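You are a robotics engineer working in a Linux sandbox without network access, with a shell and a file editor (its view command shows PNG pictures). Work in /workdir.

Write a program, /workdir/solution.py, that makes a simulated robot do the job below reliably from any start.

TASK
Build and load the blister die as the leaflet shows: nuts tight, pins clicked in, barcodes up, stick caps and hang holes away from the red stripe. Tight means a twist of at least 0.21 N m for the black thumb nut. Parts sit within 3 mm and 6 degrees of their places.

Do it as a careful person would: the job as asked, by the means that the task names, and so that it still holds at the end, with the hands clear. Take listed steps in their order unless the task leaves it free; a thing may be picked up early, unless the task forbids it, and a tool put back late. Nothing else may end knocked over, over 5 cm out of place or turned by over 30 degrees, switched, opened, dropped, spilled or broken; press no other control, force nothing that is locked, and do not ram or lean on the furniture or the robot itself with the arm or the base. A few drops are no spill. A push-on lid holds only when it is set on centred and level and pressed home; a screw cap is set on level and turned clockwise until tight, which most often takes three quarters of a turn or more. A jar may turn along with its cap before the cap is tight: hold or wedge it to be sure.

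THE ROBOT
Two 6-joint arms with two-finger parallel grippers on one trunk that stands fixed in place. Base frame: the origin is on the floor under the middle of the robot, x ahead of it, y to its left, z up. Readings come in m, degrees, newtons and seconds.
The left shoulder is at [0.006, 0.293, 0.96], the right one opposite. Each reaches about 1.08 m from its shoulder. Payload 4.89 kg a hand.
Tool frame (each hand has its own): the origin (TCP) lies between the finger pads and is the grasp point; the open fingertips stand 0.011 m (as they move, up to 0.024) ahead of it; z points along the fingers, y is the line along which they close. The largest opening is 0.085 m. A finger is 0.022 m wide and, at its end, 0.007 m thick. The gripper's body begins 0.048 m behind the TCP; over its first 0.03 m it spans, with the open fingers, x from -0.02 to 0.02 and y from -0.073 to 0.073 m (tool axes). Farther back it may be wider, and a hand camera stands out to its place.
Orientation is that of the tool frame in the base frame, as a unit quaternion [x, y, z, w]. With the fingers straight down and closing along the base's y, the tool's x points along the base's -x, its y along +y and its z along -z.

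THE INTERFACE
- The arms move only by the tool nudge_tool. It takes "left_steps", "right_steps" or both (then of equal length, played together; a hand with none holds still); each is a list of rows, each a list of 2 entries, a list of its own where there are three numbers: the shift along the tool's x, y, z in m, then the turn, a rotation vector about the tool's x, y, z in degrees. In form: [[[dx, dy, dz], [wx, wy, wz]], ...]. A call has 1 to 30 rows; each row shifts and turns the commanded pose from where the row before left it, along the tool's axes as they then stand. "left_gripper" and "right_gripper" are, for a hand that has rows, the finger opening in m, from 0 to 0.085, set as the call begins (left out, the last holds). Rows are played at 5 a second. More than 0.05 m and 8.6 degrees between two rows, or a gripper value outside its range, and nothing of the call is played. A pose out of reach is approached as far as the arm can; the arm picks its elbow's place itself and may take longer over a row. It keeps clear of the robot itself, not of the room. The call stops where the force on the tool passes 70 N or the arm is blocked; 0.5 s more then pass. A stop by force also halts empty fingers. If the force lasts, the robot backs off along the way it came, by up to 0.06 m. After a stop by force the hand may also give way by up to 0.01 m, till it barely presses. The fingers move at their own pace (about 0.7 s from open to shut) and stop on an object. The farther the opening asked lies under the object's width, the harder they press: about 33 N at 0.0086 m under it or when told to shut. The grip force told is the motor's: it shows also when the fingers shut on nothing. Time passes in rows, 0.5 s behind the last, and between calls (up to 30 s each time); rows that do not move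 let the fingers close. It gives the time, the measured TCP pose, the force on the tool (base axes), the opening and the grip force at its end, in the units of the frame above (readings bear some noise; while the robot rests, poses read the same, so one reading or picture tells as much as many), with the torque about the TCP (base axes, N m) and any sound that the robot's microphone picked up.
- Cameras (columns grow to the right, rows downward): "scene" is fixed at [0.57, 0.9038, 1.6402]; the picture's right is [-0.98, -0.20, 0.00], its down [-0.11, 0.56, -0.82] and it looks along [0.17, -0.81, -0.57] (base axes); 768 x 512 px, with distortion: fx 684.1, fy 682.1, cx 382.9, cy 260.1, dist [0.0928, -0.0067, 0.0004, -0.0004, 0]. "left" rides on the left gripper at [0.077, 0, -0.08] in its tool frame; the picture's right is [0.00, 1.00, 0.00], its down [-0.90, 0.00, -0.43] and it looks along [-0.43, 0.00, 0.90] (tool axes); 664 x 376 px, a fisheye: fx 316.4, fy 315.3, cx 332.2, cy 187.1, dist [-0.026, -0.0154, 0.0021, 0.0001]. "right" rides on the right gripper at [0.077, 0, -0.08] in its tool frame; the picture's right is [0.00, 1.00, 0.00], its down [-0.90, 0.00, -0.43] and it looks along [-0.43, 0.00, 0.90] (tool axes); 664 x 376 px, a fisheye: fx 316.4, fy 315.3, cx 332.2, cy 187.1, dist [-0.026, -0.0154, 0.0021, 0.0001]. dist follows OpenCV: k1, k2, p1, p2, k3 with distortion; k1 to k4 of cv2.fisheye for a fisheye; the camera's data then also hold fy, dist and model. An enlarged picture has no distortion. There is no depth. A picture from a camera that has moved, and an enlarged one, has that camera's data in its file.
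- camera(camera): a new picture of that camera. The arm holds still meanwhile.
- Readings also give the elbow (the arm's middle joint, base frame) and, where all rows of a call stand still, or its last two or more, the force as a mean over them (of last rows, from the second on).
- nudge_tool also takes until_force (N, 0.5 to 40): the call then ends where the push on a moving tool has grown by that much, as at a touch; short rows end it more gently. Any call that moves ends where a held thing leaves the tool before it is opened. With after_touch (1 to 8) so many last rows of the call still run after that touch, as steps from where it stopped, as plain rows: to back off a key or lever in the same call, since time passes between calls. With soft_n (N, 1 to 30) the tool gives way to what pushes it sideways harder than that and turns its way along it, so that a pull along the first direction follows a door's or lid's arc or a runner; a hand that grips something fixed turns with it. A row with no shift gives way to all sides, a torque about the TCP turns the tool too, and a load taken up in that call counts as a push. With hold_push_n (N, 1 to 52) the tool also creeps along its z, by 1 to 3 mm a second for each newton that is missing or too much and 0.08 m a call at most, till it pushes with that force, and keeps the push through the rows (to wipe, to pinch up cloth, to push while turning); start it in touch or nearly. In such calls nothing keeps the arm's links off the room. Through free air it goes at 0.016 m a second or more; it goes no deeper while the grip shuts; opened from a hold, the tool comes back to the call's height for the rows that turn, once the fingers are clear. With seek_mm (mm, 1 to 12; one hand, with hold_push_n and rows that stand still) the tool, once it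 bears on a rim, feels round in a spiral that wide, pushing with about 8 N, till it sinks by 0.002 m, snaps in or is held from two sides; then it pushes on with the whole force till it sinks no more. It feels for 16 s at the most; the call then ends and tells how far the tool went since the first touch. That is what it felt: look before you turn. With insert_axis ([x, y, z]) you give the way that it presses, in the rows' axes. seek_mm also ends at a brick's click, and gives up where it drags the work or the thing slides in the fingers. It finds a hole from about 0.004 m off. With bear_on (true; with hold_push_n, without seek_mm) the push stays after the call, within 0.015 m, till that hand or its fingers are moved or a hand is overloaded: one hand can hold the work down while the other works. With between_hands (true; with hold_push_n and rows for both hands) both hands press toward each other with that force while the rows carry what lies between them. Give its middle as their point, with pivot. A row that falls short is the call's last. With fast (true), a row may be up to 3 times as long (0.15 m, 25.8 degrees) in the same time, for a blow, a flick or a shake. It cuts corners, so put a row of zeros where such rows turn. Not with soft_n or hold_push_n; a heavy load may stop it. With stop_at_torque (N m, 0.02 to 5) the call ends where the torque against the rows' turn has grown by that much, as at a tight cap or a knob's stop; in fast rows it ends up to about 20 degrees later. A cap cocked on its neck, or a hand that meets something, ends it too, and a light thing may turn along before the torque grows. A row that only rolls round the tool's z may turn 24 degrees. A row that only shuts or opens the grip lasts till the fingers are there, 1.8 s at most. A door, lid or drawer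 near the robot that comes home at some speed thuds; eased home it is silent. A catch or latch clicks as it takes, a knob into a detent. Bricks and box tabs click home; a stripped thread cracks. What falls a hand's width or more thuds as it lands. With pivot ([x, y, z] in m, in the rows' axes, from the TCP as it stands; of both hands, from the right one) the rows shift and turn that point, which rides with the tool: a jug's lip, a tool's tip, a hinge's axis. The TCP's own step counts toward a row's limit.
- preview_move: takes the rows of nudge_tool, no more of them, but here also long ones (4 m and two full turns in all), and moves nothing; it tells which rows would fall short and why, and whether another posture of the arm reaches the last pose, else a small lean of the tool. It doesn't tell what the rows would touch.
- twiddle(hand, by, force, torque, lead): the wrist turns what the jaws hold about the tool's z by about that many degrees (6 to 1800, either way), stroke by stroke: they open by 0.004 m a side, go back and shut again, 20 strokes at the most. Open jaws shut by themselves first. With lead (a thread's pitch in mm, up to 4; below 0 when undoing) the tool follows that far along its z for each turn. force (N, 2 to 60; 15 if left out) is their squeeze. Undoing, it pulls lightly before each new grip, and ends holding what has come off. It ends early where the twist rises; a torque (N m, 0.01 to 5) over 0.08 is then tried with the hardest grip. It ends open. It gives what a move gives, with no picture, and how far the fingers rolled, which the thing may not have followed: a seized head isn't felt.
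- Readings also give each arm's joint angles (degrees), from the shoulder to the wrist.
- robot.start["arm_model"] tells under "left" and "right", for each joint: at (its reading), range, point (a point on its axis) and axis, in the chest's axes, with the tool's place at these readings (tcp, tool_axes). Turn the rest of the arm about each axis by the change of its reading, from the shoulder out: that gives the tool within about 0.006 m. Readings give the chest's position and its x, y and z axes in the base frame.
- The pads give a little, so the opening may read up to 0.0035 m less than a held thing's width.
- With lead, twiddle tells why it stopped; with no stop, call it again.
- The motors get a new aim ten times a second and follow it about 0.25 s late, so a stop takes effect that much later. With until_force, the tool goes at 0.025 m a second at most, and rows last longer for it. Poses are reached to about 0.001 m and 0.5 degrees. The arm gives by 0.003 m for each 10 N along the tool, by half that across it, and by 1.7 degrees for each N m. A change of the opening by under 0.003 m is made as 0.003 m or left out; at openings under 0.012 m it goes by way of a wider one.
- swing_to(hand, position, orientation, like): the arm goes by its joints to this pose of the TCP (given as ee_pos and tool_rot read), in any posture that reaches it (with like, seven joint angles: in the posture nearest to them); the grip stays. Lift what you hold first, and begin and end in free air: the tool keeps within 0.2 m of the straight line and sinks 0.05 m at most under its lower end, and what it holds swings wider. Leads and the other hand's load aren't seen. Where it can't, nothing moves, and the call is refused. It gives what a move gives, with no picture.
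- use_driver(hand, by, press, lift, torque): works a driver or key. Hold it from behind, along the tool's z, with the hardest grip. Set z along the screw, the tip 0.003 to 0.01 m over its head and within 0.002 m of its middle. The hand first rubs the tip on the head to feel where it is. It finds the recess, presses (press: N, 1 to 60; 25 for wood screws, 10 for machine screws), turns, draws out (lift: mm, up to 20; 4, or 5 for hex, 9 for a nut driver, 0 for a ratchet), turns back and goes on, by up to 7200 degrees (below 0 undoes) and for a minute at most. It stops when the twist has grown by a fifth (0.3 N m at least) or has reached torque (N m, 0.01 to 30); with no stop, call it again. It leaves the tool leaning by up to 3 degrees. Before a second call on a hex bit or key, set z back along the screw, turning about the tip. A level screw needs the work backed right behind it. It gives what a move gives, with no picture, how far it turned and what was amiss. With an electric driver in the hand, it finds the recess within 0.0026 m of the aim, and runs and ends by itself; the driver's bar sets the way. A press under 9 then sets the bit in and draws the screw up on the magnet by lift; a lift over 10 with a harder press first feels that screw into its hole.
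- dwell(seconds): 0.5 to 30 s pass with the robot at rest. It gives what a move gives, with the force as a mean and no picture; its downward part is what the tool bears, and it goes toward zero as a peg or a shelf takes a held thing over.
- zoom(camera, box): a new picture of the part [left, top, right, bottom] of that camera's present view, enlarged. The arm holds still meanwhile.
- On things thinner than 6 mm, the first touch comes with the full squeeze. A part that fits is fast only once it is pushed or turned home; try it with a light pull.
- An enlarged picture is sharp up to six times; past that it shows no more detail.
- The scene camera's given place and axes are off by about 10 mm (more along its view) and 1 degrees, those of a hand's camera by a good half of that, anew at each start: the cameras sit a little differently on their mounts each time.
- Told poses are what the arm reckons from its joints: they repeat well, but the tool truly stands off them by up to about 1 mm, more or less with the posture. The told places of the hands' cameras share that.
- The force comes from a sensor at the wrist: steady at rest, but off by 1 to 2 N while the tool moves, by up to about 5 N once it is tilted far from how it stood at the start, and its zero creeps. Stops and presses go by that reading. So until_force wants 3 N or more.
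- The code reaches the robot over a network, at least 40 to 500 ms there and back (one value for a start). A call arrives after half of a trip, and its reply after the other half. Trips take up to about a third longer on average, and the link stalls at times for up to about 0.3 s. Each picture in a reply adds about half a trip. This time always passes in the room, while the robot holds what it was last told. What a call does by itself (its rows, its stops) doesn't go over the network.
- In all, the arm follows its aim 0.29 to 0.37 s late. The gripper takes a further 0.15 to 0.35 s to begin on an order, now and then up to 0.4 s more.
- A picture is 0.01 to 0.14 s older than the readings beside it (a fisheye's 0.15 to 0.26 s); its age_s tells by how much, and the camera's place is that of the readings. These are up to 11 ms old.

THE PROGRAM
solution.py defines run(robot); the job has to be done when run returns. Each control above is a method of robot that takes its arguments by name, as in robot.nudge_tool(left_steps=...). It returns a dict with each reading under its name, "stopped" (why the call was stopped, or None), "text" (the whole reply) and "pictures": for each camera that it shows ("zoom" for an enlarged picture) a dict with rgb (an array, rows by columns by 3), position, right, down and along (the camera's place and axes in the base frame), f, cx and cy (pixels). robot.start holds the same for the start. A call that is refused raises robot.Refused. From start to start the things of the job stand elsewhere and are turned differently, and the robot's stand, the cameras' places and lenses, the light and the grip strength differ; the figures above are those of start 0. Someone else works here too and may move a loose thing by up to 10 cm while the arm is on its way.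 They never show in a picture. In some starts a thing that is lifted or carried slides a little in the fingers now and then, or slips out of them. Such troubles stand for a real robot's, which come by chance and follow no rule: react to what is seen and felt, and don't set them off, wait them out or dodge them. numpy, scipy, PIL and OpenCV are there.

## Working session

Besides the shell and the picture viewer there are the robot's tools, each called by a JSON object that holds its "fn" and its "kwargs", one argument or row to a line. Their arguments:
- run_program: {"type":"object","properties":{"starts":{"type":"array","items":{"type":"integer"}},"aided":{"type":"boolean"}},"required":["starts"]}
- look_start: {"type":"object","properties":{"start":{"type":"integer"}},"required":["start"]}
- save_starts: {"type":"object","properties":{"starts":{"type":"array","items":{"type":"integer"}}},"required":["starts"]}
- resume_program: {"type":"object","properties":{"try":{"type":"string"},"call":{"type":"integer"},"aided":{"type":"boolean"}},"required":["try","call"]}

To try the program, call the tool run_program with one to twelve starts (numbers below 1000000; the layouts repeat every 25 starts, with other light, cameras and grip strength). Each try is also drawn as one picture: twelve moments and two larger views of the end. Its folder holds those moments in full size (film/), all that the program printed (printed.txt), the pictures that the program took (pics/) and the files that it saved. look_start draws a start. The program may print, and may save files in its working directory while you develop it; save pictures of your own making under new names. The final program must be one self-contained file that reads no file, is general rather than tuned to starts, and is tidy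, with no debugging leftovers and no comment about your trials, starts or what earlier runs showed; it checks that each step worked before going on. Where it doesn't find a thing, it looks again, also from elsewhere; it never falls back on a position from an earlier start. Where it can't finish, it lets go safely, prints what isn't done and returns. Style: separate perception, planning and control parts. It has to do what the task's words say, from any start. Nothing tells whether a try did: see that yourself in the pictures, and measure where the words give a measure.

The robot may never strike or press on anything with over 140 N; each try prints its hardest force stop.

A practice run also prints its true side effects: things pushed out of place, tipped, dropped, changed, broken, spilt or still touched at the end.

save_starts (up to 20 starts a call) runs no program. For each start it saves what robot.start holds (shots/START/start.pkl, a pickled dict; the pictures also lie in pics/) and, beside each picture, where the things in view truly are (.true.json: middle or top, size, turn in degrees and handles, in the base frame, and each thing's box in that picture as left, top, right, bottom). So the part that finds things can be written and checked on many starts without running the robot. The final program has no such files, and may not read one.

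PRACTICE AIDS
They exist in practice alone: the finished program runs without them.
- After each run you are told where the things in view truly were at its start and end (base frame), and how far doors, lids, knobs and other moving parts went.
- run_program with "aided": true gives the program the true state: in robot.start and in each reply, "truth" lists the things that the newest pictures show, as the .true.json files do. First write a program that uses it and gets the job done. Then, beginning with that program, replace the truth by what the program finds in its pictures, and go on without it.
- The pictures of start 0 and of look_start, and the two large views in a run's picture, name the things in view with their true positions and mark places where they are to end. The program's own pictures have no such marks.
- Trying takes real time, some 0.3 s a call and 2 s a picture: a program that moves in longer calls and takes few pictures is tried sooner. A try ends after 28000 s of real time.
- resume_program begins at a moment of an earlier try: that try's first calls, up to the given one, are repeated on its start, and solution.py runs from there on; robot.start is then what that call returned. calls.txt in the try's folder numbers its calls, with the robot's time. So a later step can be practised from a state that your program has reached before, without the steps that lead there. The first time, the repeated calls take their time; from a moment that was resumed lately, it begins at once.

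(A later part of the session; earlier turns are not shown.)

```bash
cd /workdir/dev; ls; wc -l src/*.py; ls exp; ls /workdir/runs | tail -15
```

```text
ba.py
bad.sh
base0.py
build.sh
cal1.py
cal2.py
cal3.py
cal4.py
dies.py
dry.py
ev1.py
ev2.py
exp
geo1.py
geo2.py
geo3.py
geo4.py
kin0.py
lib.py
montage.py
names.py
pl1.py
plan_view.py
show.py
shuffle.py
snaps
src
st.py
t.py
t10.py
t11.py
t12.py
t13.py
t14.py
t15.py
t16.py
t2.py
t3.py
t4.py
t5.py
t6.py
t7.py
t8.py
t9.py
tools.py
    15 src/00_header.py
   208 src/10_geometry.py
   103 src/20_camera.py
   194 src/30_fit.py
   172 src/35_parts.py
   173 src/40_find.py
   203 src/45_world.py
    64 src/50_kin.py
   211 src/55_grips.py
    96 src/57_relay.py
    50 src/60_paths.py
   149 src/70_control.py
   206 src/72_bench.py
   210 src/75_handling.py
   247 src/80_job.py
  2301 total
calib0.py
data1.py
dbg.py
grip1.py
log.py
m1.py
m2.py
m3.py
m4.py
m5.py
p1.py
p2.py
p3.py
p4.py
sq.py
survey.py
sv.py
024_start4
025_start62
025_start63
025_start64
025_start66
025_start67
025_start69
025_start70
025_start73
025_start84
025_start85
026_start63
027_start63
028_start63
029_start63
```

```bash
cd /workdir/dev; cat src/00_header.py src/10_geometry.py src/20_camera.py src/30_fit.py
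```

```text
"""Builds and loads the blister die.

The file has five parts: geometry, perception, planning, control and the job.
Lengths are in metres and angles in degrees, in the robot's base frame.
"""
from contextlib import suppress
from copy import copy
from dataclasses import dataclass, field, replace
from itertools import count, cycle, islice, product

import cv2
import numpy as np
from scipy import ndimage
from scipy.spatial.transform import Rotation


# ----------------------------------------------------------------------------
# Geometry
# ----------------------------------------------------------------------------

MM = 0.001
TABLE = 0.740
UP = np.array([0.0, 0.0, 1.0])
HAND_DOWN = np.diag([-1.0, 1.0, -1.0])


def vec(*values):
    return np.array(values, float)


def mm(*values):
    return vec(*values) * MM


def unit(v):
    return v / np.linalg.norm(v)


def cross(a, b):
    return vec(a[1] * b[2] - a[2] * b[1], a[2] * b[0] - a[0] * b[2], a[0] * b[1] - a[1] * b[0])


def wrap(angle, period=360.0):
    return (angle + period / 2) % period - period / 2


def heading(angle):
    return vec(np.cos(np.radians(angle)), np.sin(np.radians(angle)), 0.0)


def bearing(v):
    return float(np.degrees(np.arctan2(v[1], v[0])))


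def turn(rotvec):
    return Rotation.from_rotvec(rotvec, degrees=True).as_matrix()


def turn_of(R):
    return Rotation.from_matrix(R).as_rotvec(degrees=True)


def spin(angle):
    return turn(UP * angle)


@dataclass(frozen=True, eq=False)
class Pose:
    """A rigid placement; `a @ b` chains two, and `a(points)` maps points."""
    p: np.ndarray
    R: np.ndarray

    @staticmethod
    def level(x, y, z, yaw=0.0):
        return Pose(vec(x, y, z), spin(yaw))

    def __matmul__(self, other):
        return Pose(self.p + self.R @ other.p, self.R @ other.R)

    def __call__(self, points):
        return np.asarray(points) @ self.R.T + self.p

    @property
    def inv(self):
        return Pose(-self.R.T @ self.p, self.R.T)

    @property
    def yaw(self):
        return bearing(self.R[:, 0])

    @property
    def lean(self):
        return float(np.degrees(np.arccos(min(1.0, abs(self.R[2, 2])))))

    @property
    def levelled(self):
        return Pose.level(*self.p, self.yaw)

    def shifted(self, shift):
        return Pose(self.p + shift, self.R)

    def raised(self, height):
        return self.shifted(UP * height)

    def at_height(self, z):
        return self.raised(z - self.p[2])

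    def backed(self, distance):
        return self.shifted(-distance * self.R[:, 2])

    def gap(self, other):
        """Distance and angle to another pose."""
        return np.linalg.norm(self.p - other.p), np.linalg.norm(turn_of(self.R.T @ other.R))


def hand_pose(p, yaw=0.0, tilt=0.0):
    """Fingers down, the camera behind the heading `yaw`, the fingertips swung ahead by `tilt`."""
    return Pose(np.asarray(p, float), spin(yaw) @ turn(vec(0, -tilt, 0)) @ HAND_DOWN)


def box_corners(low, high):
    return np.array([[x, y, z] for x in (low[0], high[0]) for y in (low[1], high[1]) for z in (low[2], high[2])])


@dataclass(frozen=True, eq=False)
class Solid:
    """A body made of boxes, each with its middle, its axes and its half sizes."""
    middles: np.ndarray
    axes: np.ndarray
    halves: np.ndarray

    @staticmethod
    def of(*boxes):
        """From boxes that are given by their low and high corners."""
        low, high = np.moveaxis(np.array(boxes, float).reshape(-1, 2, 3), 1, 0)
        return Solid((low + high) / 2, np.tile(np.eye(3), (len(low), 1, 1)), np.abs(high - low) / 2)

    @staticmethod
    def union(solids):
        solids = [Solid.of(), *solids]
        return Solid(*(np.concatenate([getattr(s, name) for s in solids]) for name in ("middles", "axes", "halves")))

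    def at(self, pose):
        return Solid(pose(self.middles), pose.R @ self.axes, self.halves)

    def grown(self, margin):
        return Solid(self.middles, self.axes, self.halves + margin)

    def shifted(self, shift):
        return Solid(self.middles + shift, self.axes, self.halves)

    def only(self, kept):
        return Solid(self.middles[kept], self.axes[kept], self.halves[kept])

    def near(self, point, radius):
        return self.only(np.linalg.norm(self.middles - point, axis=1) - np.linalg.norm(self.halves, axis=1) < radius)

    def above(self, z):
        return self.only(self.corners[:, 2].reshape(-1, 8).min(1) > z)

    @property
    def corners(self):
        local = self.halves[:, None] * box_corners(-np.ones(3), np.ones(3))
        return (local @ self.axes.swapaxes(1, 2) + self.middles[:, None]).reshape(-1, 3)

    def distance(self, points):
        """How far each point lies outside the body."""
        local = np.einsum("bij,...bi->...bj", self.axes, np.asarray(points)[..., None, :] - self.middles)
        return (np.abs(local) - self.halves).max(-1).min(-1, initial=1.0)

    def hides(self, points, eye):
        """Whether the body stands between each point, bar its first 2 mm of the way, and the eye."""
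        lines = eye - points
        lines /= np.linalg.norm(lines, axis=-1, keepdims=True)
        starts = np.einsum("bij,...bi->...bj", self.axes, points[..., None, :] - self.middles)
        ways = np.einsum("bij,...i->...bj", self.axes, lines) + 1e-12
        crossings = np.stack([(side * self.halves - starts) / ways for side in (-1, 1)])
        return (crossings.max(0).min(-1) > np.maximum(crossings.min(0).max(-1), 2 * MM)).any(-1)

    def top(self, point):
        """The height of the body's top below a point; that of the table where it has none."""
        heights = np.arange(TABLE + 0.5 * MM, point[2], MM)
        inside = self.distance(point * vec(1, 1, 0) + np.outer(heights, UP)) < 0
        return heights[inside].max(initial=TABLE - 0.5 * MM) + 0.5 * MM

    def clearance(self, other):
        """The gap to another body by separating axes; negative where they overlap."""
        apart = other.middles[None] - self.middles[:, None]
        spans = [np.einsum("bij,bj->bi", np.abs(s.axes), s.halves) for s in (self, other)]
        rough = (np.abs(apart) - spans[0][:, None] - spans[1][None]).max(-1)
        a, b = np.nonzero(rough < 0.03)
        mine, theirs = self.axes[a].swapaxes(1, 2), other.axes[b].swapaxes(1, 2)
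        crossed = np.cross(mine[:, :, None], theirs[:, None]).reshape(-1, 9, 3)
        crossed /= np.maximum(np.linalg.norm(crossed, axis=2, keepdims=True), 1e-6)
        ways = np.concatenate([mine, theirs, crossed], 1)
        gaps = (np.abs(ways @ apart[a, b][..., None]) - np.abs(ways @ self.axes[a]) @ self.halves[a][..., None]
                - np.abs(ways @ other.axes[b]) @ other.halves[b][..., None])[..., 0]
        gaps[np.linalg.norm(ways, axis=2) < 0.5] = -1.0
        return float(gaps.max(1, initial=-1.0).min(initial=0.03))


def fingertip(opening):
    """How far the fingertips stand ahead of the tool centre point; they swing on links."""
    return -0.0329 + np.sqrt(0.0572 ** 2 - (opening / 2 - 0.0053) ** 2)


HAND_BOXES_IN_VIEW = 8


def hand_boxes(opening, margin=0.0):
    """The hand as boxes (low and high corner) in the tool frame: fingers first, then body, camera and wrist."""
    inner, tip = opening / 2, fingertip(opening)
    finger = [((-0.011, inner, tip - 0.038), (0.011, inner + 0.0075, tip)),
              ((-0.0075, inner + 0.007, tip - 0.040), (0.0075, inner + 0.0135, tip - 0.006)),
              ((-0.0135, max(0.0, inner - 0.003), tip - 0.058), (0.0135, inner + 0.029, tip - 0.040)),
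              ((-0.0195, 0.0, -0.095), (0.0195, min(0.073, 0.055 + 0.45 * inner), tip - 0.058))]
    boxes = [(vec(*low), vec(*high)) for low, high in finger]
    boxes += [(vec(low[0], -high[1], low[2]), vec(high[0], -low[1], high[2])) for low, high in finger]
    boxes += [(vec(-0.038, -0.040, -0.30), vec(0.038, 0.040, -0.085)),
              (vec(0.038, -0.020, -0.125), vec(0.103, 0.020, -0.072)),
              (vec(-0.060, -0.018, -0.125), vec(-0.038, 0.018, -0.078))]
    return [(low - margin, high + margin) for low, high in boxes]


# ----------------------------------------------------------------------------
# Perception: pictures
# ----------------------------------------------------------------------------

def contrast(a, b):
    return (a - b) / (a + b + 16.0)


# Each cue: how it is got from red, green and blue, and the least fall over two pixels that counts as an edge.
CUES = {
    "red": (lambda r, g, b: contrast(r, g), 0.02),
    "yellow": (lambda r, g, b: contrast((r + g) / 2, b), 0.03),
    "light": (lambda r, g, b: np.log(r + g + b + 40.0), 0.04),
    "white": (lambda r, g, b: np.log(np.minimum(r, b) + 14.0), 0.04),
}


def sample(image, pixels):
    pixels = pixels.astype(np.float32)
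    return cv2.remap(image, pixels[..., 0], pixels[..., 1], cv2.INTER_LINEAR, borderMode=cv2.BORDER_REPLICATE)


class Picture:
    """An enlarged (pinhole) hand-camera picture, with the place it was taken from."""

    def __init__(self, data, lens, opening):
        self.rgb = data["rgb"]
        self.f, self.centre = data["f"], vec(data["cx"], data["cy"])
        self.lens, self.opening = lens, opening
        self.tool = Lens.told_pose(data) @ lens.told.inv
        self.cache = {}

    def cue(self, name):
        if name not in self.cache:
            smooth = cv2.GaussianBlur(self.rgb * self.lens.gains, (0, 0), max(0.7, self.f / 1400))
            self.cache[name] = CUES[name][0](*cv2.split(smooth))
        return self.cache[name]

    def shows(self, pixels):
        """Whether these pixels lie in the picture and aren't hidden by the hand."""
        if "clear" not in self.cache:
            clear = np.zeros(self.rgb.shape[:2], np.uint8)
            clear[2:-2, 2:-2] = 1
            for low, high in hand_boxes(self.opening, margin=1.5 * MM)[:HAND_BOXES_IN_VIEW]:
                corners = self.project(box_corners(low, high), self.lens.mount)
                cv2.fillConvexPoly(clear, cv2.convexHull(np.clip(corners, -3e4, 3e4).astype(np.int32)), 0)
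            self.cache["clear"] = clear
        clear = self.cache["clear"]
        u, v = np.moveaxis(np.clip(np.rint(pixels), 0, vec(*clear.shape[::-1]) - 1).astype(int), -1, 0)
        return clear[v, u] > 0

    @property
    def pose(self):
        return self.tool @ self.lens.mount

    def project(self, points, pose=None):
        q = (pose or self.pose).inv(points)
        return q[..., :2] / np.maximum(q[..., 2:], 1e-4) * self.f + self.centre

    def on_plane(self, pixels, z):
        pixels = (np.asarray(pixels, float) - self.centre) / self.f
        pose = self.pose
        rays = np.concatenate([pixels, np.ones_like(pixels[..., :1])], -1) @ pose.R.T
        return pose.p + rays * ((z - pose.p[2]) / rays[..., 2:])


class Lens:
    """A hand camera: its told mount, the mount found by calibration, its colour cast and its fisheye."""
    MAT_COLOUR = vec(0.755, 1.0, 0.80)

    def __init__(self, start, side):
        data, model = start["pictures"][side], start["arm_model"][side]
        axes = Rotation.from_matrix(np.array(model["tool_axes"]).T).as_matrix()
        self.told = Pose(np.array(start[side + "_ee_pos"]), axes).inv @ self.told_pose(data)
        self.mount, self.gains = self.told, np.ones(3, np.float32)
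        self.focal, self.centre = vec(data["f"], data["fy"]), vec(data["cx"], data["cy"])
        self.dist, self.size = np.asarray(data["dist"]), vec(*data["rgb"].shape[1::-1])

    @staticmethod
    def told_pose(data):
        axes = np.stack([data["right"], data["down"], data["along"]], 1)
        return Pose(np.array(data["position"]), Rotation.from_matrix(axes).as_matrix())

    def balance(self, picture):
        """Takes the colour cast from a picture that mostly shows the green mat."""
        colours = cv2.blur(picture.rgb, (5, 5))[60:420:4, 40:-40:4].reshape(-1, 3) + 1.0
        ratios = colours / colours[:, 1:2]
        greener = ratios[ratios[:, 0] <= np.median(ratios[:, 0])]
        self.gains = (self.MAT_COLOUR / np.median(greener, 0)).astype(np.float32)

    def box_round(self, tool, points, least=56):
        """The square part of the fisheye view that shows `points` when the hand is at `tool`."""
        q = (tool @ self.mount).inv(np.atleast_2d(points))
        r = np.maximum(np.hypot(q[:, 0], q[:, 1]), 1e-9)
        theta = np.arctan2(r, q[:, 2])
        bent = theta * np.polyval([*self.dist[::-1], 1.0], theta ** 2)
        pixels = q[:, :2] * (bent / r)[:, None] * self.focal + self.centre
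        low, high = pixels.min(0), pixels.max(0)
        half = np.minimum(max((high - low).max(), least), self.size) / 2
        middle = np.clip((low + high) / 2, half, self.size - half)
        return [int(round(v)) for v in (*(middle - half), *(middle + half))]


# ----------------------------------------------------------------------------
# Perception: fitting a part's edges to pictures
# ----------------------------------------------------------------------------

@dataclass
class Edges:
    """Points on edges, each with its edge's direction and the way out of the side where `cue` is high."""
    cue: str
    points: np.ndarray
    along: np.ndarray
    outward: np.ndarray

    def only(self, kept):
        return Edges(self.cue, self.points[kept], self.along[kept], self.outward[kept])

    def rising(self, cue):
        """The same edges with another cue, which is high on the outside."""
        return Edges(cue, self.points, self.along, -self.outward)


def line_edges(cue, a, b, outward, step=2 * MM, trim=1 * MM):
    length = np.linalg.norm(b - a)
    places = np.linspace(trim, length - trim, max(3, int(length / step)))[:, None]
    along = np.tile(unit(b - a), (len(places), 1))
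    return Edges(cue, a + places * along, along, np.tile(outward, (len(places), 1)))


def rectangle_edges(cue, middle, size, step=2 * MM):
    """A level rectangle with the cue high inside it."""
    x, y = vec(size[0] / 2, 0, 0), vec(0, size[1] / 2, 0)
    return [line_edges(cue, middle + out - side, middle + out + side, unit(out), min(step, np.linalg.norm(side) / 4))
            for out, side in ((x, y), (-x, y), (y, x), (-y, x))]


def circle_edges(cue, middle, radius, samples=24, inward=False):
    angles = np.arange(samples) * 2 * np.pi / samples
    out = np.stack([np.cos(angles), np.sin(angles), 0 * angles], 1)
    return Edges(cue, middle + radius * out, np.cross(UP, out), -out if inward else out)


def flank_edges(cue, start, end, radius, eye):
    """The two sides of a cylinder round the x axis, as seen from `eye`."""
    middle, half = np.arctan2(eye[2], eye[1]), np.arccos(min(1.0, radius / np.hypot(eye[1], eye[2])))
    sides = [vec(0, np.cos(middle + a), np.sin(middle + a)) for a in (-half, half)]
    return [line_edges(cue, vec(start, 0, 0) + radius * out, vec(end, 0, 0) + radius * out, out) for out in sides]


def band_edges(cue, place, radius, eye, samples=16):
    """The near side of a ring round the x axis, where the cue falls along x."""
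    angles = np.arctan2(eye[2], eye[1]) + np.linspace(-1.0, 1.0, samples)
    out = np.stack([0 * angles, np.cos(angles), np.sin(angles)], 1)
    ahead = np.tile(vec(1, 0, 0), (samples, 1))
    return Edges(cue, place * ahead + radius * out, np.cross(ahead, out), ahead)


def silhouette(cue, corners, eye, step):
    """The outline of the convex solid with these corners, as seen from `eye`."""
    middle = corners.mean(0)
    view = unit(middle - eye)
    across = np.linalg.svd(view[None])[2][1:]
    flat = (corners - eye) @ across.T / ((corners - eye) @ view)[:, None]
    ring = corners[cv2.convexHull(flat.astype(np.float32), returnPoints=False)[:, 0]]
    sides = np.roll(ring, -1, 0) - ring
    ends = np.cumsum(np.linalg.norm(np.cross(sides, view), axis=1))
    places = np.arange(step / 2, ends[-1], step)
    side = np.searchsorted(ends, places)
    points = ring[side] + sides[side] * (1 - (ends[side] - places) / np.diff(ends, prepend=0)[side])[:, None]
    along = sides[side] / np.linalg.norm(sides[side], axis=1, keepdims=True)
    outward = np.cross(along, view)
    outward *= np.sign(((points - middle) * outward).sum(1, keepdims=True))
    return Edges(cue, points, along, outward)


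def turned_corners(profile, samples=32):
    """Corners of a solid of revolution about the x axis; `profile` lists (place, radius) in mm."""
    angles = np.arange(samples) * 2 * np.pi / samples
    rings = [np.stack([np.full(samples, place), r * np.cos(angles), r * np.sin(angles)], 1) for place, r in profile]
    return np.concatenate(rings) * MM


@dataclass
class Matches:
    """Model points with the picture lines on which their edges were found."""
    picture: Picture
    points: np.ndarray
    normals: np.ndarray
    offsets: np.ndarray
    found: np.ndarray

    def misses(self, pose, camera=None):
        """How far, in pixels, the model at `pose` lies from the edges found."""
        pixels = self.picture.project(pose(self.points[self.found]), camera)
        return (pixels * self.normals[self.found]).sum(1) - self.offsets[self.found]


def match_edges(picture, pose, edges, search):
    """Looks across each edge, `search` metres either way, for the steepest fall of its cue."""
    depth = picture.pose.inv(pose.p)[2]
    reach = int(np.clip(search * picture.f / max(depth, 0.05), 3, 80)) + 2
    steps = np.arange(-reach, reach + 1, dtype=float)
    rows = []
    for edge in edges:
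        pixels = picture.project(pose(edge.points))
        along = picture.project(pose(edge.points + 1e-4 * edge.along)) - pixels
        along /= np.maximum(np.linalg.norm(along, axis=1, keepdims=True), 1e-9)
        normals = along[:, ::-1] * vec(1, -1)
        out = picture.project(pose(edge.points + 1e-4 * edge.outward)) - pixels
        normals *= np.where((normals * out).sum(1) < 0, -1, 1)[:, None]
        seen = picture.shows(pixels)
        if not seen.any():
            continue
        pixels, normals, along = pixels[seen], normals[seen], along[seen]
        track = pixels[:, None] + steps[None, :, None] * normals[:, None]
        image, least = picture.cue(edge.cue), CUES[edge.cue][1]
        profile = sum(sample(image, track + side * along[:, None]) for side in (-1.5, 0, 1.5)) / 3
        fall = (profile[:, :-2] - profile[:, 2:]) * picture.shows(track[:, 1:-1])
        best = np.argmax((fall * (1 - 0.5 * (steps[1:-1] / reach) ** 2))[:, 1:-1], 1) + 1
        before, peak, after = (fall[np.arange(len(best)), best + k] for k in (-1, 0, 1))
        shift = np.clip(0.5 * (before - after) / np.minimum(before - 2 * peak + after, -1e-9), -1, 1)
        offsets = (pixels * normals).sum(1) + steps[best + 1] + shift
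        rows.append((edge.points[seen], normals, offsets, peak > least / max(1.0, picture.f / 1200)))
    if not rows:
        return Matches(picture, np.zeros((0, 3)), np.zeros((0, 2)), np.zeros(0), np.zeros(0, bool))
    return Matches(picture, *(np.concatenate(column) for column in zip(*rows)))


def robust_solve(misses, unknowns, scale, prior=None):
    """Gauss-Newton on `misses(x)` that gives little weight to those beyond `scale`."""
    x, step = np.zeros(unknowns), 0.01
    prior = np.diag(1e-3 + (np.zeros(unknowns) if prior is None else np.asarray(prior)))
    base = misses(x)
    slopes = np.stack([(misses(step * e) - base) / step for e in np.eye(unknowns)], 1)
    for width in scale * vec(3, 2, 1.5, 1, 1, 1):
        now = base + slopes @ x
        weighted = slopes / (1 + (now / width) ** 2)[:, None] ** 2
        x = x - np.linalg.solve(weighted.T @ slopes + prior, weighted.T @ now + prior @ x)
    return x


LEVEL = np.eye(6)[[0, 1, 5]]
LEVEL_ANY_HEIGHT = np.eye(6)[[0, 1, 2, 5]]
LENGTHWISE = np.eye(6)[[0]]
IN_THE_GRIP = np.eye(6)[[0, 2, 4]]
ANY_WAY_BUT_ROLL = np.eye(6)[[0, 1, 2, 4, 5]]


def nudged(pose, change):
    """The pose after a shift (mm) and a turn (degrees) in its own axes."""
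    return pose @ Pose(change[:3] * MM, turn(change[3:]))


def fit_edges(pictures, pose, outline, freedom=LEVEL, search=6 * MM, tolerance=0.6 * MM):
    """Moves `pose` within `freedom` till `outline(eye)` lies on the pictures' edges.

    Returns the pose and the share of the visible outline that was found there."""
    share = 0.0
    for width in np.geomspace(search, 1.0 * MM, 5):
        matches = [match_edges(p, pose, outline(pose.inv(p.pose.p)), width) for p in pictures]
        scales = [m.picture.pose.inv(pose.p)[2] / m.picture.f / MM for m in matches]
        if sum(m.found.sum() for m in matches) < 4 * len(freedom):
            return pose, 0.0

        def misses(x, start=pose):
            moved = nudged(start, x @ freedom)
            return np.concatenate([m.misses(moved) * s for m, s in zip(matches, scales)])

        x = robust_solve(misses, len(freedom), 0.45 * width / MM, np.full(len(freedom), 0.02))
        share = (np.abs(misses(x)) < max(tolerance / MM, 1.7 * max(scales))).sum() / sum(len(m.found) for m in matches)
        pose = nudged(pose, x @ freedom)
    return pose, share


def calibrate(lens, pictures, pose, outline):
    """Finds the camera's true mount from pictures of one level part; returns the part's pose and the misfit."""
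    misfit = np.inf
    matches = []
    for picture in pictures:
        place, share = fit_edges([picture], pose, outline, LEVEL, 16 * MM)
        place, share = fit_edges([picture], place, outline, LEVEL_ANY_HEIGHT, 5 * MM)
        if share > 0.6:
            matches.append(match_edges(picture, place, outline(place.inv(picture.pose.p)), 1.5 * MM))
    if len(matches) < 4:
        return pose, misfit
    for scale in (30.0, 4.0, 1.0, 0.7):
        def misses(x):
            mount, place = nudged(lens.mount, x[:6]), nudged(pose, x[6:] @ LEVEL)
            return np.concatenate([m.misses(place, m.picture.tool @ mount) for m in matches])

        x = robust_solve(misses, 9, scale)
        misfit = float(np.percentile(np.abs(misses(x)), 80))
        lens.mount, pose = nudged(lens.mount, x[:6]), nudged(pose, x[6:] @ LEVEL)
    return pose, misfit
```

```bash
cd /workdir/dev; cat src/35_parts.py src/40_find.py
```

```text
# ----------------------------------------------------------------------------
# Perception: what the die and its parts look like
#
# The die's origin lies on the base plate, midway between the studs; its x axis points away from the red stripe,
# and so does each part's in the finished die. Flat parts have their origin in the middle of the top face, round
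# ones on their axis. A pin's x axis runs from the shank to the tip, its origin is at the shoulder.
# ----------------------------------------------------------------------------

STUDS = [mm(0, -104, 0), mm(0, 104, 0)]
NESTS = [mm(0, -35.8, 0), mm(0, 35.8, 0)]
PIN_HOLES = [mm(81.8, -35.8, 0), mm(81.8, 35.8, 0), mm(45, 0, 0),
             mm(-45, -71.6, 0), mm(-45, 0, 0), mm(-45, 71.6, 0)]
RACK_HOLES = [mm(-155.55, y, 0) for y in range(-90, 91, 36)]

UPRIGHT = Pose(mm(0, 0, 0), turn(vec(0, -90, 0)))        # stands the x axis up
PIN_HEAD = turned_corners([(0, 5.9), (12.5, 5.9), (18.8, 3.2)])
PIN_MIDDLE = mm(8.5, 0, 0)
PIN_SHANK = turned_corners([(-8, 1.6), (-6, 2.7), (0, 2.7)])
NUT_HEAD = turned_corners([(-7.5, 13.8), (6.5, 13.8)])


def die_outline(eye):
    plate = rectangle_edges("red", mm(5.7, 0, -0.6), mm(180, 236), 5 * MM)
    holes = [circle_edges("light", hole, 3.25 * MM, 12, inward=True) for hole in RACK_HOLES]
    rack = [line_edges("red", mm(-175.5, -109, 0), mm(-175.5, 109, 0), vec(-1, 0, 0), 5 * MM)] * int(eye[0] > -0.17)
    return rectangle_edges("red", mm(-77.5, 0, 0.45), mm(6.4, 119.5)) + plate[:1] + plate[2:] + holes + rack


def board_outline(eye):
    edges = rectangle_edges("red", mm(-79, 0, 0), mm(5.9, 120.2), 4 * MM)
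    for nest in NESTS:
        edges += rectangle_edges("red", nest, mm(134.4, 50.7), 4 * MM)
    edges += [circle_edges("light", hole, 4.3 * MM, 16, inward=True) for hole in STUDS]
    return edges + [circle_edges("light", hole, 3.05 * MM, 8, inward=True) for hole in PIN_HOLES]


def bar_outline(eye):
    rim = silhouette("red", box_corners(mm(-75, -12.2, -24), mm(75, 12.2, 0)), eye, 4 * MM)
    lit = rim.points[:, 2] > -0.1 * MM
    return [rim.only(lit), rim.only(~lit).rising("light")]


def riser_outline(eye):
    return bar_outline(eye) + [circle_edges("light", mm(x, 0, 0), 4.2 * MM, 20, inward=True) for x in (-55, 0, 55)]


def nut_outline(eye):
    return [circle_edges("light", mm(0, 0, 0), 6.2 * MM, 32), circle_edges("red", mm(0, 0, 0), 13.8 * MM, 32)]


def upturned_nut_outline(eye):
    return [silhouette("light", UPRIGHT(NUT_HEAD), eye, 2 * MM).rising("light")]


def nut_on_rim_outline(eye):
    return [silhouette("light", NUT_HEAD, eye, 2 * MM).rising("light")]


def pin_outline(eye):
    shank = silhouette("red", PIN_SHANK, eye, 1 * MM)
    bare = shank.points[:, 0] < min(-1.0 * MM, -5.9 * MM * eye[0] / np.hypot(eye[1], eye[2]))
    return [silhouette("yellow", PIN_HEAD, eye, 1.7 * MM), silhouette("red", PIN_HEAD, eye, 1.9 * MM),
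            shank.only(bare)]


def blister_outline(eye):
    return (rectangle_edges("white", mm(0, 0, 0), mm(134, 50), 4 * MM)
            + rectangle_edges("red", mm(0, 0, 0), mm(134.4, 50.4), 8 * MM))


def stick_outline(eye):
    return (flank_edges("yellow", -19 * MM, 20 * MM, 12.5 * MM, eye)
            + flank_edges("red", 26 * MM, 51 * MM, 11.6 * MM, eye)
            + flank_edges("white", -51 * MM, -39 * MM, 12.3 * MM, eye)
            + [band_edges("yellow", 20.7 * MM, 12.4 * MM, eye), band_edges("light", 24 * MM, 11.8 * MM, eye)])


def card_outline(eye):
    edge = rectangle_edges("white", mm(0, 0, 0), mm(150.5, 58.5), 3 * MM)
    band = rectangle_edges("yellow", mm(50.4, 0, 0), mm(18, 56), 2 * MM)
    return edge + band[:2]


def standing_pin_outline(eye):
    return [silhouette("yellow", UPRIGHT(PIN_HEAD), eye, 1.2 * MM)]


def stray_pin_outline(eye):
    return [silhouette("yellow", PIN_HEAD, eye, 1.2 * MM)]


def round_solid(low, high, radius):
    """An upright cylinder, made of three boxes."""
    slat = Solid.of((vec(-0.87 * radius, -radius / 2, low), vec(0.87 * radius, radius / 2, high)))
    return Solid.union(slat.at(Pose.level(0, 0, 0, yaw)) for yaw in (0, 60, 120))


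@dataclass(frozen=True)
class Patch:
    """The patch of colour that gives a part away: its middle, length and width in mm, and the way it runs."""
    colour: str
    middle: tuple
    length: float
    width: float
    yaw: float = 0.0


@dataclass(frozen=True, eq=False)
class Kind:
    name: str
    count: int
    outline: object
    solid: Solid
    height: float               # of the origin over the surface that the part lies on
    period: float               # the turn about z after which it is the same; 0 if it is round
    patch: Patch = None
    perch: Solid = None         # the block that it is laid out on, if any
    rolls: bool = False
    small: bool = False
    good: float = 0.62          # the least share of its outline that has to be found
    proper: "Kind" = None       # the kind that it is when it lies as it was laid out, if that is another
    righted: "Kind" = None      # of an upset part: the kind that a quarter turn makes of it,
    release: Pose = None        # and the pose at which it is let go for that, in the frame of what it becomes

    @property
    def family(self):
        return self.proper or self


DIE = Kind("base plate", 1, die_outline, Solid.union(
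    [Solid.of((mm(-84.5, -118, -12), mm(96, 118, 0)), (mm(-12, -137, -12), mm(12, 137, -4)),
              (mm(-176, -109.5, -12), mm(-135.5, 109.5, 0)))]
    + [Solid.of((at + mm(-4, -4, 0), at + mm(4, 4, 45)), (at + mm(-59, -4, 0), at + mm(59, 4, 9))) for at in STUDS]),
    12 * MM, 360, Patch("red", (-77.5, 0, 0), 120, 6, 90), good=0.45)
BOARD = Kind("nest board", 1, board_outline, Solid.of(
    (mm(-84, -118, -10), mm(96, -53.8, 0)), (mm(-84, -17.8, -10), mm(96, 17.8, 0)),
    (mm(-84, 53.8, -10), mm(96, 118, 0)), (mm(-84, -118, -10), mm(-60, 118, 0)), (mm(60, -118, -10), mm(96, 118, 0))),
    10 * MM, 360, Patch("red", (-79, 0, 0), 120, 6, 90), perch=Solid.of(
        (mm(-3, -80, -30), mm(13, 80, -10)),
        (mm(-67, -93, -30), mm(78, -77, -10)), (mm(-67, 77, -30), mm(78, 93, -10))))
RISER = Kind("riser bar", 2, riser_outline, Solid.of((mm(-75, -12, -24), mm(75, 12, 0))),
             24 * MM, 180, Patch("brown", (0, 0, -6), 150, 30))
CARD = Kind("card", 2, card_outline, Solid.of((mm(-75, -29, -1), mm(75, 29, 0))),
            0.7 * MM, 360, Patch("yellow", (50.4, 0, 0), 58, 18, 90),
            perch=Solid.of((mm(-51.5, -16.5, -18.7), mm(51.5, 16.5, -0.7))), good=0.7)
BLISTER = Kind("blister", 2, blister_outline, Solid.of(
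    (mm(-67, -25, -1), mm(67, 25, 0)), (mm(-58, -17, -31), mm(58, 17, 0))), 31 * MM, 180, good=0.75)
STICK = Kind("glue stick", 2, stick_outline, Solid.of((mm(-52.5, -12, -12), mm(52.5, 12, 12))),
             12 * MM, 360, Patch("yellow", (-3, 0, 7), 47, 24), rolls=True)
NUT = Kind("thumb nut", 2, nut_outline, round_solid(-16 * MM, 0.0, 14 * MM),
           16 * MM, 0, Patch("yellow", (0, 0, 0), 11, 11), small=True)
PIN = Kind("guide pin", 6, pin_outline, Solid.of(
    (mm(0, -6, -6), mm(13, 6, 6)), (mm(13, -4.5, -4.5), mm(19, 4.5, 4.5)), (mm(-8, -3, -3), mm(0, 3, 3))),
    6 * MM, 360, Patch("yellow", (8.5, 0, 0), 18, 11), rolls=True, small=True)
STANDING_PIN = Kind("standing guide pin", 6, standing_pin_outline, Solid.union(
    [round_solid(0.0, 19 * MM, 6 * MM), Solid.of((mm(-2.7, -2.7, -8), mm(2.7, 2.7, 0)))]),
    0.0, 0, small=True, good=0.5, proper=PIN)
STRAY_PIN = Kind("stray guide pin", 6, stray_pin_outline, PIN.solid, 6 * MM, 360, small=True, good=0.45, proper=PIN)
TIPPED_RISER = replace(RISER, name="tipped riser bar", outline=bar_outline, proper=RISER, righted=RISER,
                       release=Pose(mm(0, 12, -24), turn(vec(50, 0, 0))) @ Pose.level(*mm(0, 12, 24)))
NUT_ON_RIM = Kind("thumb nut on its rim", 2, nut_on_rim_outline,
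                  round_solid(-8 * MM, 8 * MM, 14 * MM).at(UPRIGHT), 14 * MM, 360,
                  Patch("black", (0, 0, 0), 28, 20, 90), rolls=True, small=True, proper=NUT, righted=NUT,
                  release=UPRIGHT.inv.raised(-8 * MM))
UPTURNED_NUT = Kind("upturned thumb nut", 2, upturned_nut_outline, round_solid(-8 * MM, 8 * MM, 14 * MM), 8 * MM, 0,
                    Patch("black", (0, 0, 0), 28, 25), small=True, proper=NUT, righted=NUT_ON_RIM,
                    release=UPRIGHT.inv)
BUILT_DIE = Solid.of((mm(-84.5, -118, 0), mm(96, 118, 68)))
PLAIN_KINDS = [BOARD, RISER, CARD, STICK, BLISTER, NUT]         # one picture tells these, wherever they lie
LOOSE_KINDS = PLAIN_KINDS + [PIN]
UPSET_KINDS = [TIPPED_RISER, NUT_ON_RIM, UPTURNED_NUT]          # how a part may lie after a fall

# ----------------------------------------------------------------------------
# Perception: finding parts in a picture
# ----------------------------------------------------------------------------

# Each colour: its masks from the red, yellow and light cues, a loose one and a strict one.
COLOURS = {
    "red": lambda red, yellow, light: [red > 0.26],
    "brown": lambda red, yellow, light: [(red > least) & (red < 0.3) & (yellow < most)
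                                         for least, most in ((0.05, 0.16), (0.08, 0.23))],
    "yellow": lambda red, yellow, light: [(yellow > least) & (red < 0.24) for least in (0.17, 0.32)],
    "black": lambda red, yellow, light: [(light < np.percentile(light, 70) - darker) & (abs(red) < 0.07)
                                         for darker in (0.2, 0.5, 0.9)],
}


def colour_patches(picture, colour):
    """The pixels of each patch of one colour."""
    key = colour + " patches"
    if key not in picture.cache:
        picture.cache[key] = []
        for mask in COLOURS[colour](*map(picture.cue, ("red", "yellow", "light"))):
            labels, _ = ndimage.label(cv2.morphologyEx(mask.astype(np.uint8), cv2.MORPH_CLOSE, np.ones((3, 3))))
            for label, box in enumerate(ndimage.find_objects(labels), 1):
                pixels = np.argwhere(labels[box] == label)[:, ::-1] + (box[1].start, box[0].start)
                if len(pixels) > 20:
                    picture.cache[key].append(pixels[::1 + len(pixels) // 2000])
    return picture.cache[key]


def patch_guesses(picture, kind, z):
    """For each patch that may be the kind's, the poses at height `z` that would put it there."""
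    patch = kind.patch
    for pixels in colour_patches(picture, patch.colour):
        points = picture.on_plane(pixels, z + patch.middle[2] * MM)
        spread, axes = np.linalg.eigh(np.cov(points[:, :2].T))
        width, length = np.sqrt(12 * np.maximum(spread, 0)) / MM
        if 0.5 < length / patch.length < 1.6 and 0.5 < width / patch.width < 1.8:
            yaws = {0: [0], 180: [0], 360: [0, 180]}[kind.period]
            yaws += [60, 120, 240, 300] * (kind.small and kind.rolls)
            unseen = (patch.length - length) / 2 * MM * vec(*axes[:, 1], 0)
            middles = points.mean(0) + np.outer([0, -1, 1] if patch.length - length > 12 else [0], unseen)
            yield [Pose(middle, spin(bearing(axes[:, 1]) - patch.yaw + yaw)) @ Pose.level(*-mm(*patch.middle))
                   for middle in middles for yaw in yaws]


def rectangle_guesses(picture, kind, z, cell=2 * MM, half=170):
    """Places where a pale rectangle of the kind's size may lie, from a top view that is turned step by step."""
    middle = picture.on_plane(picture.centre + vec(0, -60), z)
    a, b = np.rint(kind.solid.halves[0, :2] / cell).astype(int)
    grid = np.stack([*np.mgrid[-half:half, -half:half], np.zeros((2 * half, 2 * half))], -1) * cell
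    pixels = picture.project(middle + grid)
    view = sample(cv2.blur(picture.cue("white"), (3, 3)), pixels)
    peaks = []
    for yaw in range(0, 180, 3):
        turned = cv2.warpAffine(view, cv2.getRotationMatrix2D((half, half), -yaw, 1), view.shape)
        rise = [np.tanh(12 * np.gradient(turned, axis=axis)) for axis in (0, 1)]
        ends, sides = cv2.blur(rise[0], (2 * b, 1)), cv2.blur(rise[1], (1, 2 * a))
        edges = np.stack([np.roll(ends, a, 0), -np.roll(ends, -a, 0), np.roll(sides, b, 1), -np.roll(sides, -b, 1)])
        score = edges.mean(0) + 0.5 * edges.min(0)
        for i, j in np.argwhere((score > 0.55) & (score == cv2.dilate(score, np.ones((15, 15))))):
            peaks.append((score[i, j], Pose(middle, spin(yaw)) @ Pose.level(*grid[i, j])))
    kept = []
    for _, pose in sorted(peaks, key=lambda peak: -peak[0]):
        if all(pose.gap(other)[0] > 30 * MM for other in kept):
            kept.append(pose)
    return [[pose] for pose in kept[:6]]


@dataclass
class Fit:
    pose: Pose
    share: float                # of the outline in sight, how much was found
    sight: float                # of the whole outline, how much is in sight

    @property
    def merit(self):
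        return self.share * min(1.0, self.sight / 0.55)


def uncovered(outline, cover):
    """An outline without what `cover`, given in the part's frame, hides of it."""
    return lambda eye: [edges.only(~cover.hides(edges.points, eye)) for edges in outline(eye)]


def in_sight(picture, kind, pose, cover=Solid.of()):
    """The share of a part's outline that lies in the picture and is hidden neither by the hand nor by `cover`."""
    points = pose(np.concatenate([edges.points for edges in kind.outline(pose.inv(picture.pose.p))]))
    return (picture.shows(picture.project(points)) & ~cover.hides(points, picture.pose.p)).mean()


def fit_part(picture, kind, pose, search, freedom=LEVEL, cover=Solid.of()):
    """Fits a part near `pose`."""
    if kind.period == 0:
        freedom = freedom[freedom[:, 5] == 0]
    pose, share = fit_edges([picture], pose, uncovered(kind.outline, cover.at(pose.inv)), freedom, search)
    return Fit(pose, share, in_sight(picture, kind, pose, cover))


def fit_load(picture, kind, pose, squeeze):
    """Where a held part is: at `pose`, unless it has clearly slid. `squeeze` is the share left of its width."""
    def outline(eye):
        return [replace(edges, points=edges.points * vec(1, squeeze, 1)) for edges in kind.outline(eye)]

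    slid, slid_share = fit_edges([picture], pose, outline, LENGTHWISE, 5 * MM)
    sagged, sagged_share = max((fit_edges([picture], pose.raised(-sag * MM), outline, IN_THE_GRIP, 5 * MM)
                                for sag in ((0,) if kind.small else (0, 7, 14))), key=lambda fit: fit[1])
    if sagged_share > max(0.75, slid_share + 0.3):
        return sagged
    return slid if slid_share > 0.75 and slid.gap(pose)[0] > 1.5 * MM else pose


def find_parts(picture, kind, z, allowed):
    """The fits of all parts of a kind that lie level at height `z` and at `allowed` places."""
    found = []
    for guesses in (patch_guesses if kind.patch else rectangle_guesses)(picture, kind, z):
        guesses = [guess for guess in guesses if allowed(guess)]
        if guesses and all(fit.pose.gap(guess)[0] > 7 * MM for fit in found for guess in guesses):
            fits = [fit_part(picture, kind, guess, (3 if kind.small else 8) * MM) for guess in guesses]
            best = max(fits, key=lambda fit: fit.merit)
            if best.merit > kind.good:
                found.append(best)
    return found


def find_die(picture):
    """The base plate's rough pose in a picture from a camera that isn't calibrated yet, or None."""
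    best, least = None, 0.6
    for guesses in patch_guesses(picture, DIE, TABLE + DIE.height):
        for guess in guesses:
            pose, _ = fit_edges([picture], guess, DIE.outline, LEVEL, 16 * MM)
            merit = fit_part(picture, DIE, pose, 5 * MM, LEVEL_ANY_HEIGHT).merit
            if merit > least:
                best, least = pose, merit
    return best


STRAY_HEIGHTS = TABLE + np.arange(4, 66, 0.5) * MM


def brass_lines(picture, known):
    """The lines of sight, as points at the stray heights, to spots like a pin's head that lie on nothing `known`."""
    yellow, pixel = picture.cue("yellow"), (picture.pose.p[2] - TABLE - 20 * MM) / picture.f
    wide, narrow = (np.ones((int(size * MM / pixel) | 1,) * 2, np.uint8) for size in (24, 3.5))
    brass = (cv2.morphologyEx(yellow, cv2.MORPH_TOPHAT, wide) > 0.12) & (yellow > 0.27) & (picture.cue("red") < 0.31)
    brass = brass.astype(np.uint8)
    for corners in picture.project(known.corners).reshape(-1, 8, 2):
        cv2.fillConvexPoly(brass, cv2.convexHull(np.clip(corners, -3e4, 3e4).astype(np.int32)), 0)
    labels, spots = ndimage.label(cv2.morphologyEx(brass, cv2.MORPH_OPEN, narrow))
    lines = []
    for pixels in (np.argwhere(labels == label)[:, ::-1] for label in range(1, spots + 1)):
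        spread = np.linalg.eigvalsh(np.cov(picture.on_plane(pixels, TABLE + 20 * MM)[:, :2].T))
        width, length = np.sqrt(12 * np.maximum(spread, 0)) / MM
        if width > 4 and 8 < length < 28 and picture.shows(pixels).mean() > 0.7:
            lines.append(np.array([picture.on_plane(pixels.mean(0), z) for z in STRAY_HEIGHTS]))
    return lines


def crosses(line, other):
    """Whether two lines of sight may lead to the same pin."""
    return np.linalg.norm(line - other, axis=1).min() < 6 * MM


def fit_stray_pin(pictures, middle, cover):
    """The pose of a pin whose head lies about `middle` and may point any way, and the share of its outline found."""
    aims = [(0, 89), (0, -89)] + list(product(range(0, 360, 45), (0, -40, 40)))
    guesses = [Pose(middle, spin(yaw) @ turn(vec(0, -pitch, 0))) @ Pose.level(*-PIN_MIDDLE) for yaw, pitch in aims]

    def fitted(pose, search):
        return fit_edges(pictures, pose, uncovered(STRAY_PIN.outline, cover.at(pose.inv)), ANY_WAY_BUT_ROLL, search)

    rough = sorted((fitted(guess, 3 * MM) for guess in guesses), key=lambda fit: -fit[1])
    return max((fitted(pose, 1.5 * MM) for pose, _ in rough[:4]), key=lambda fit: fit[1])
```

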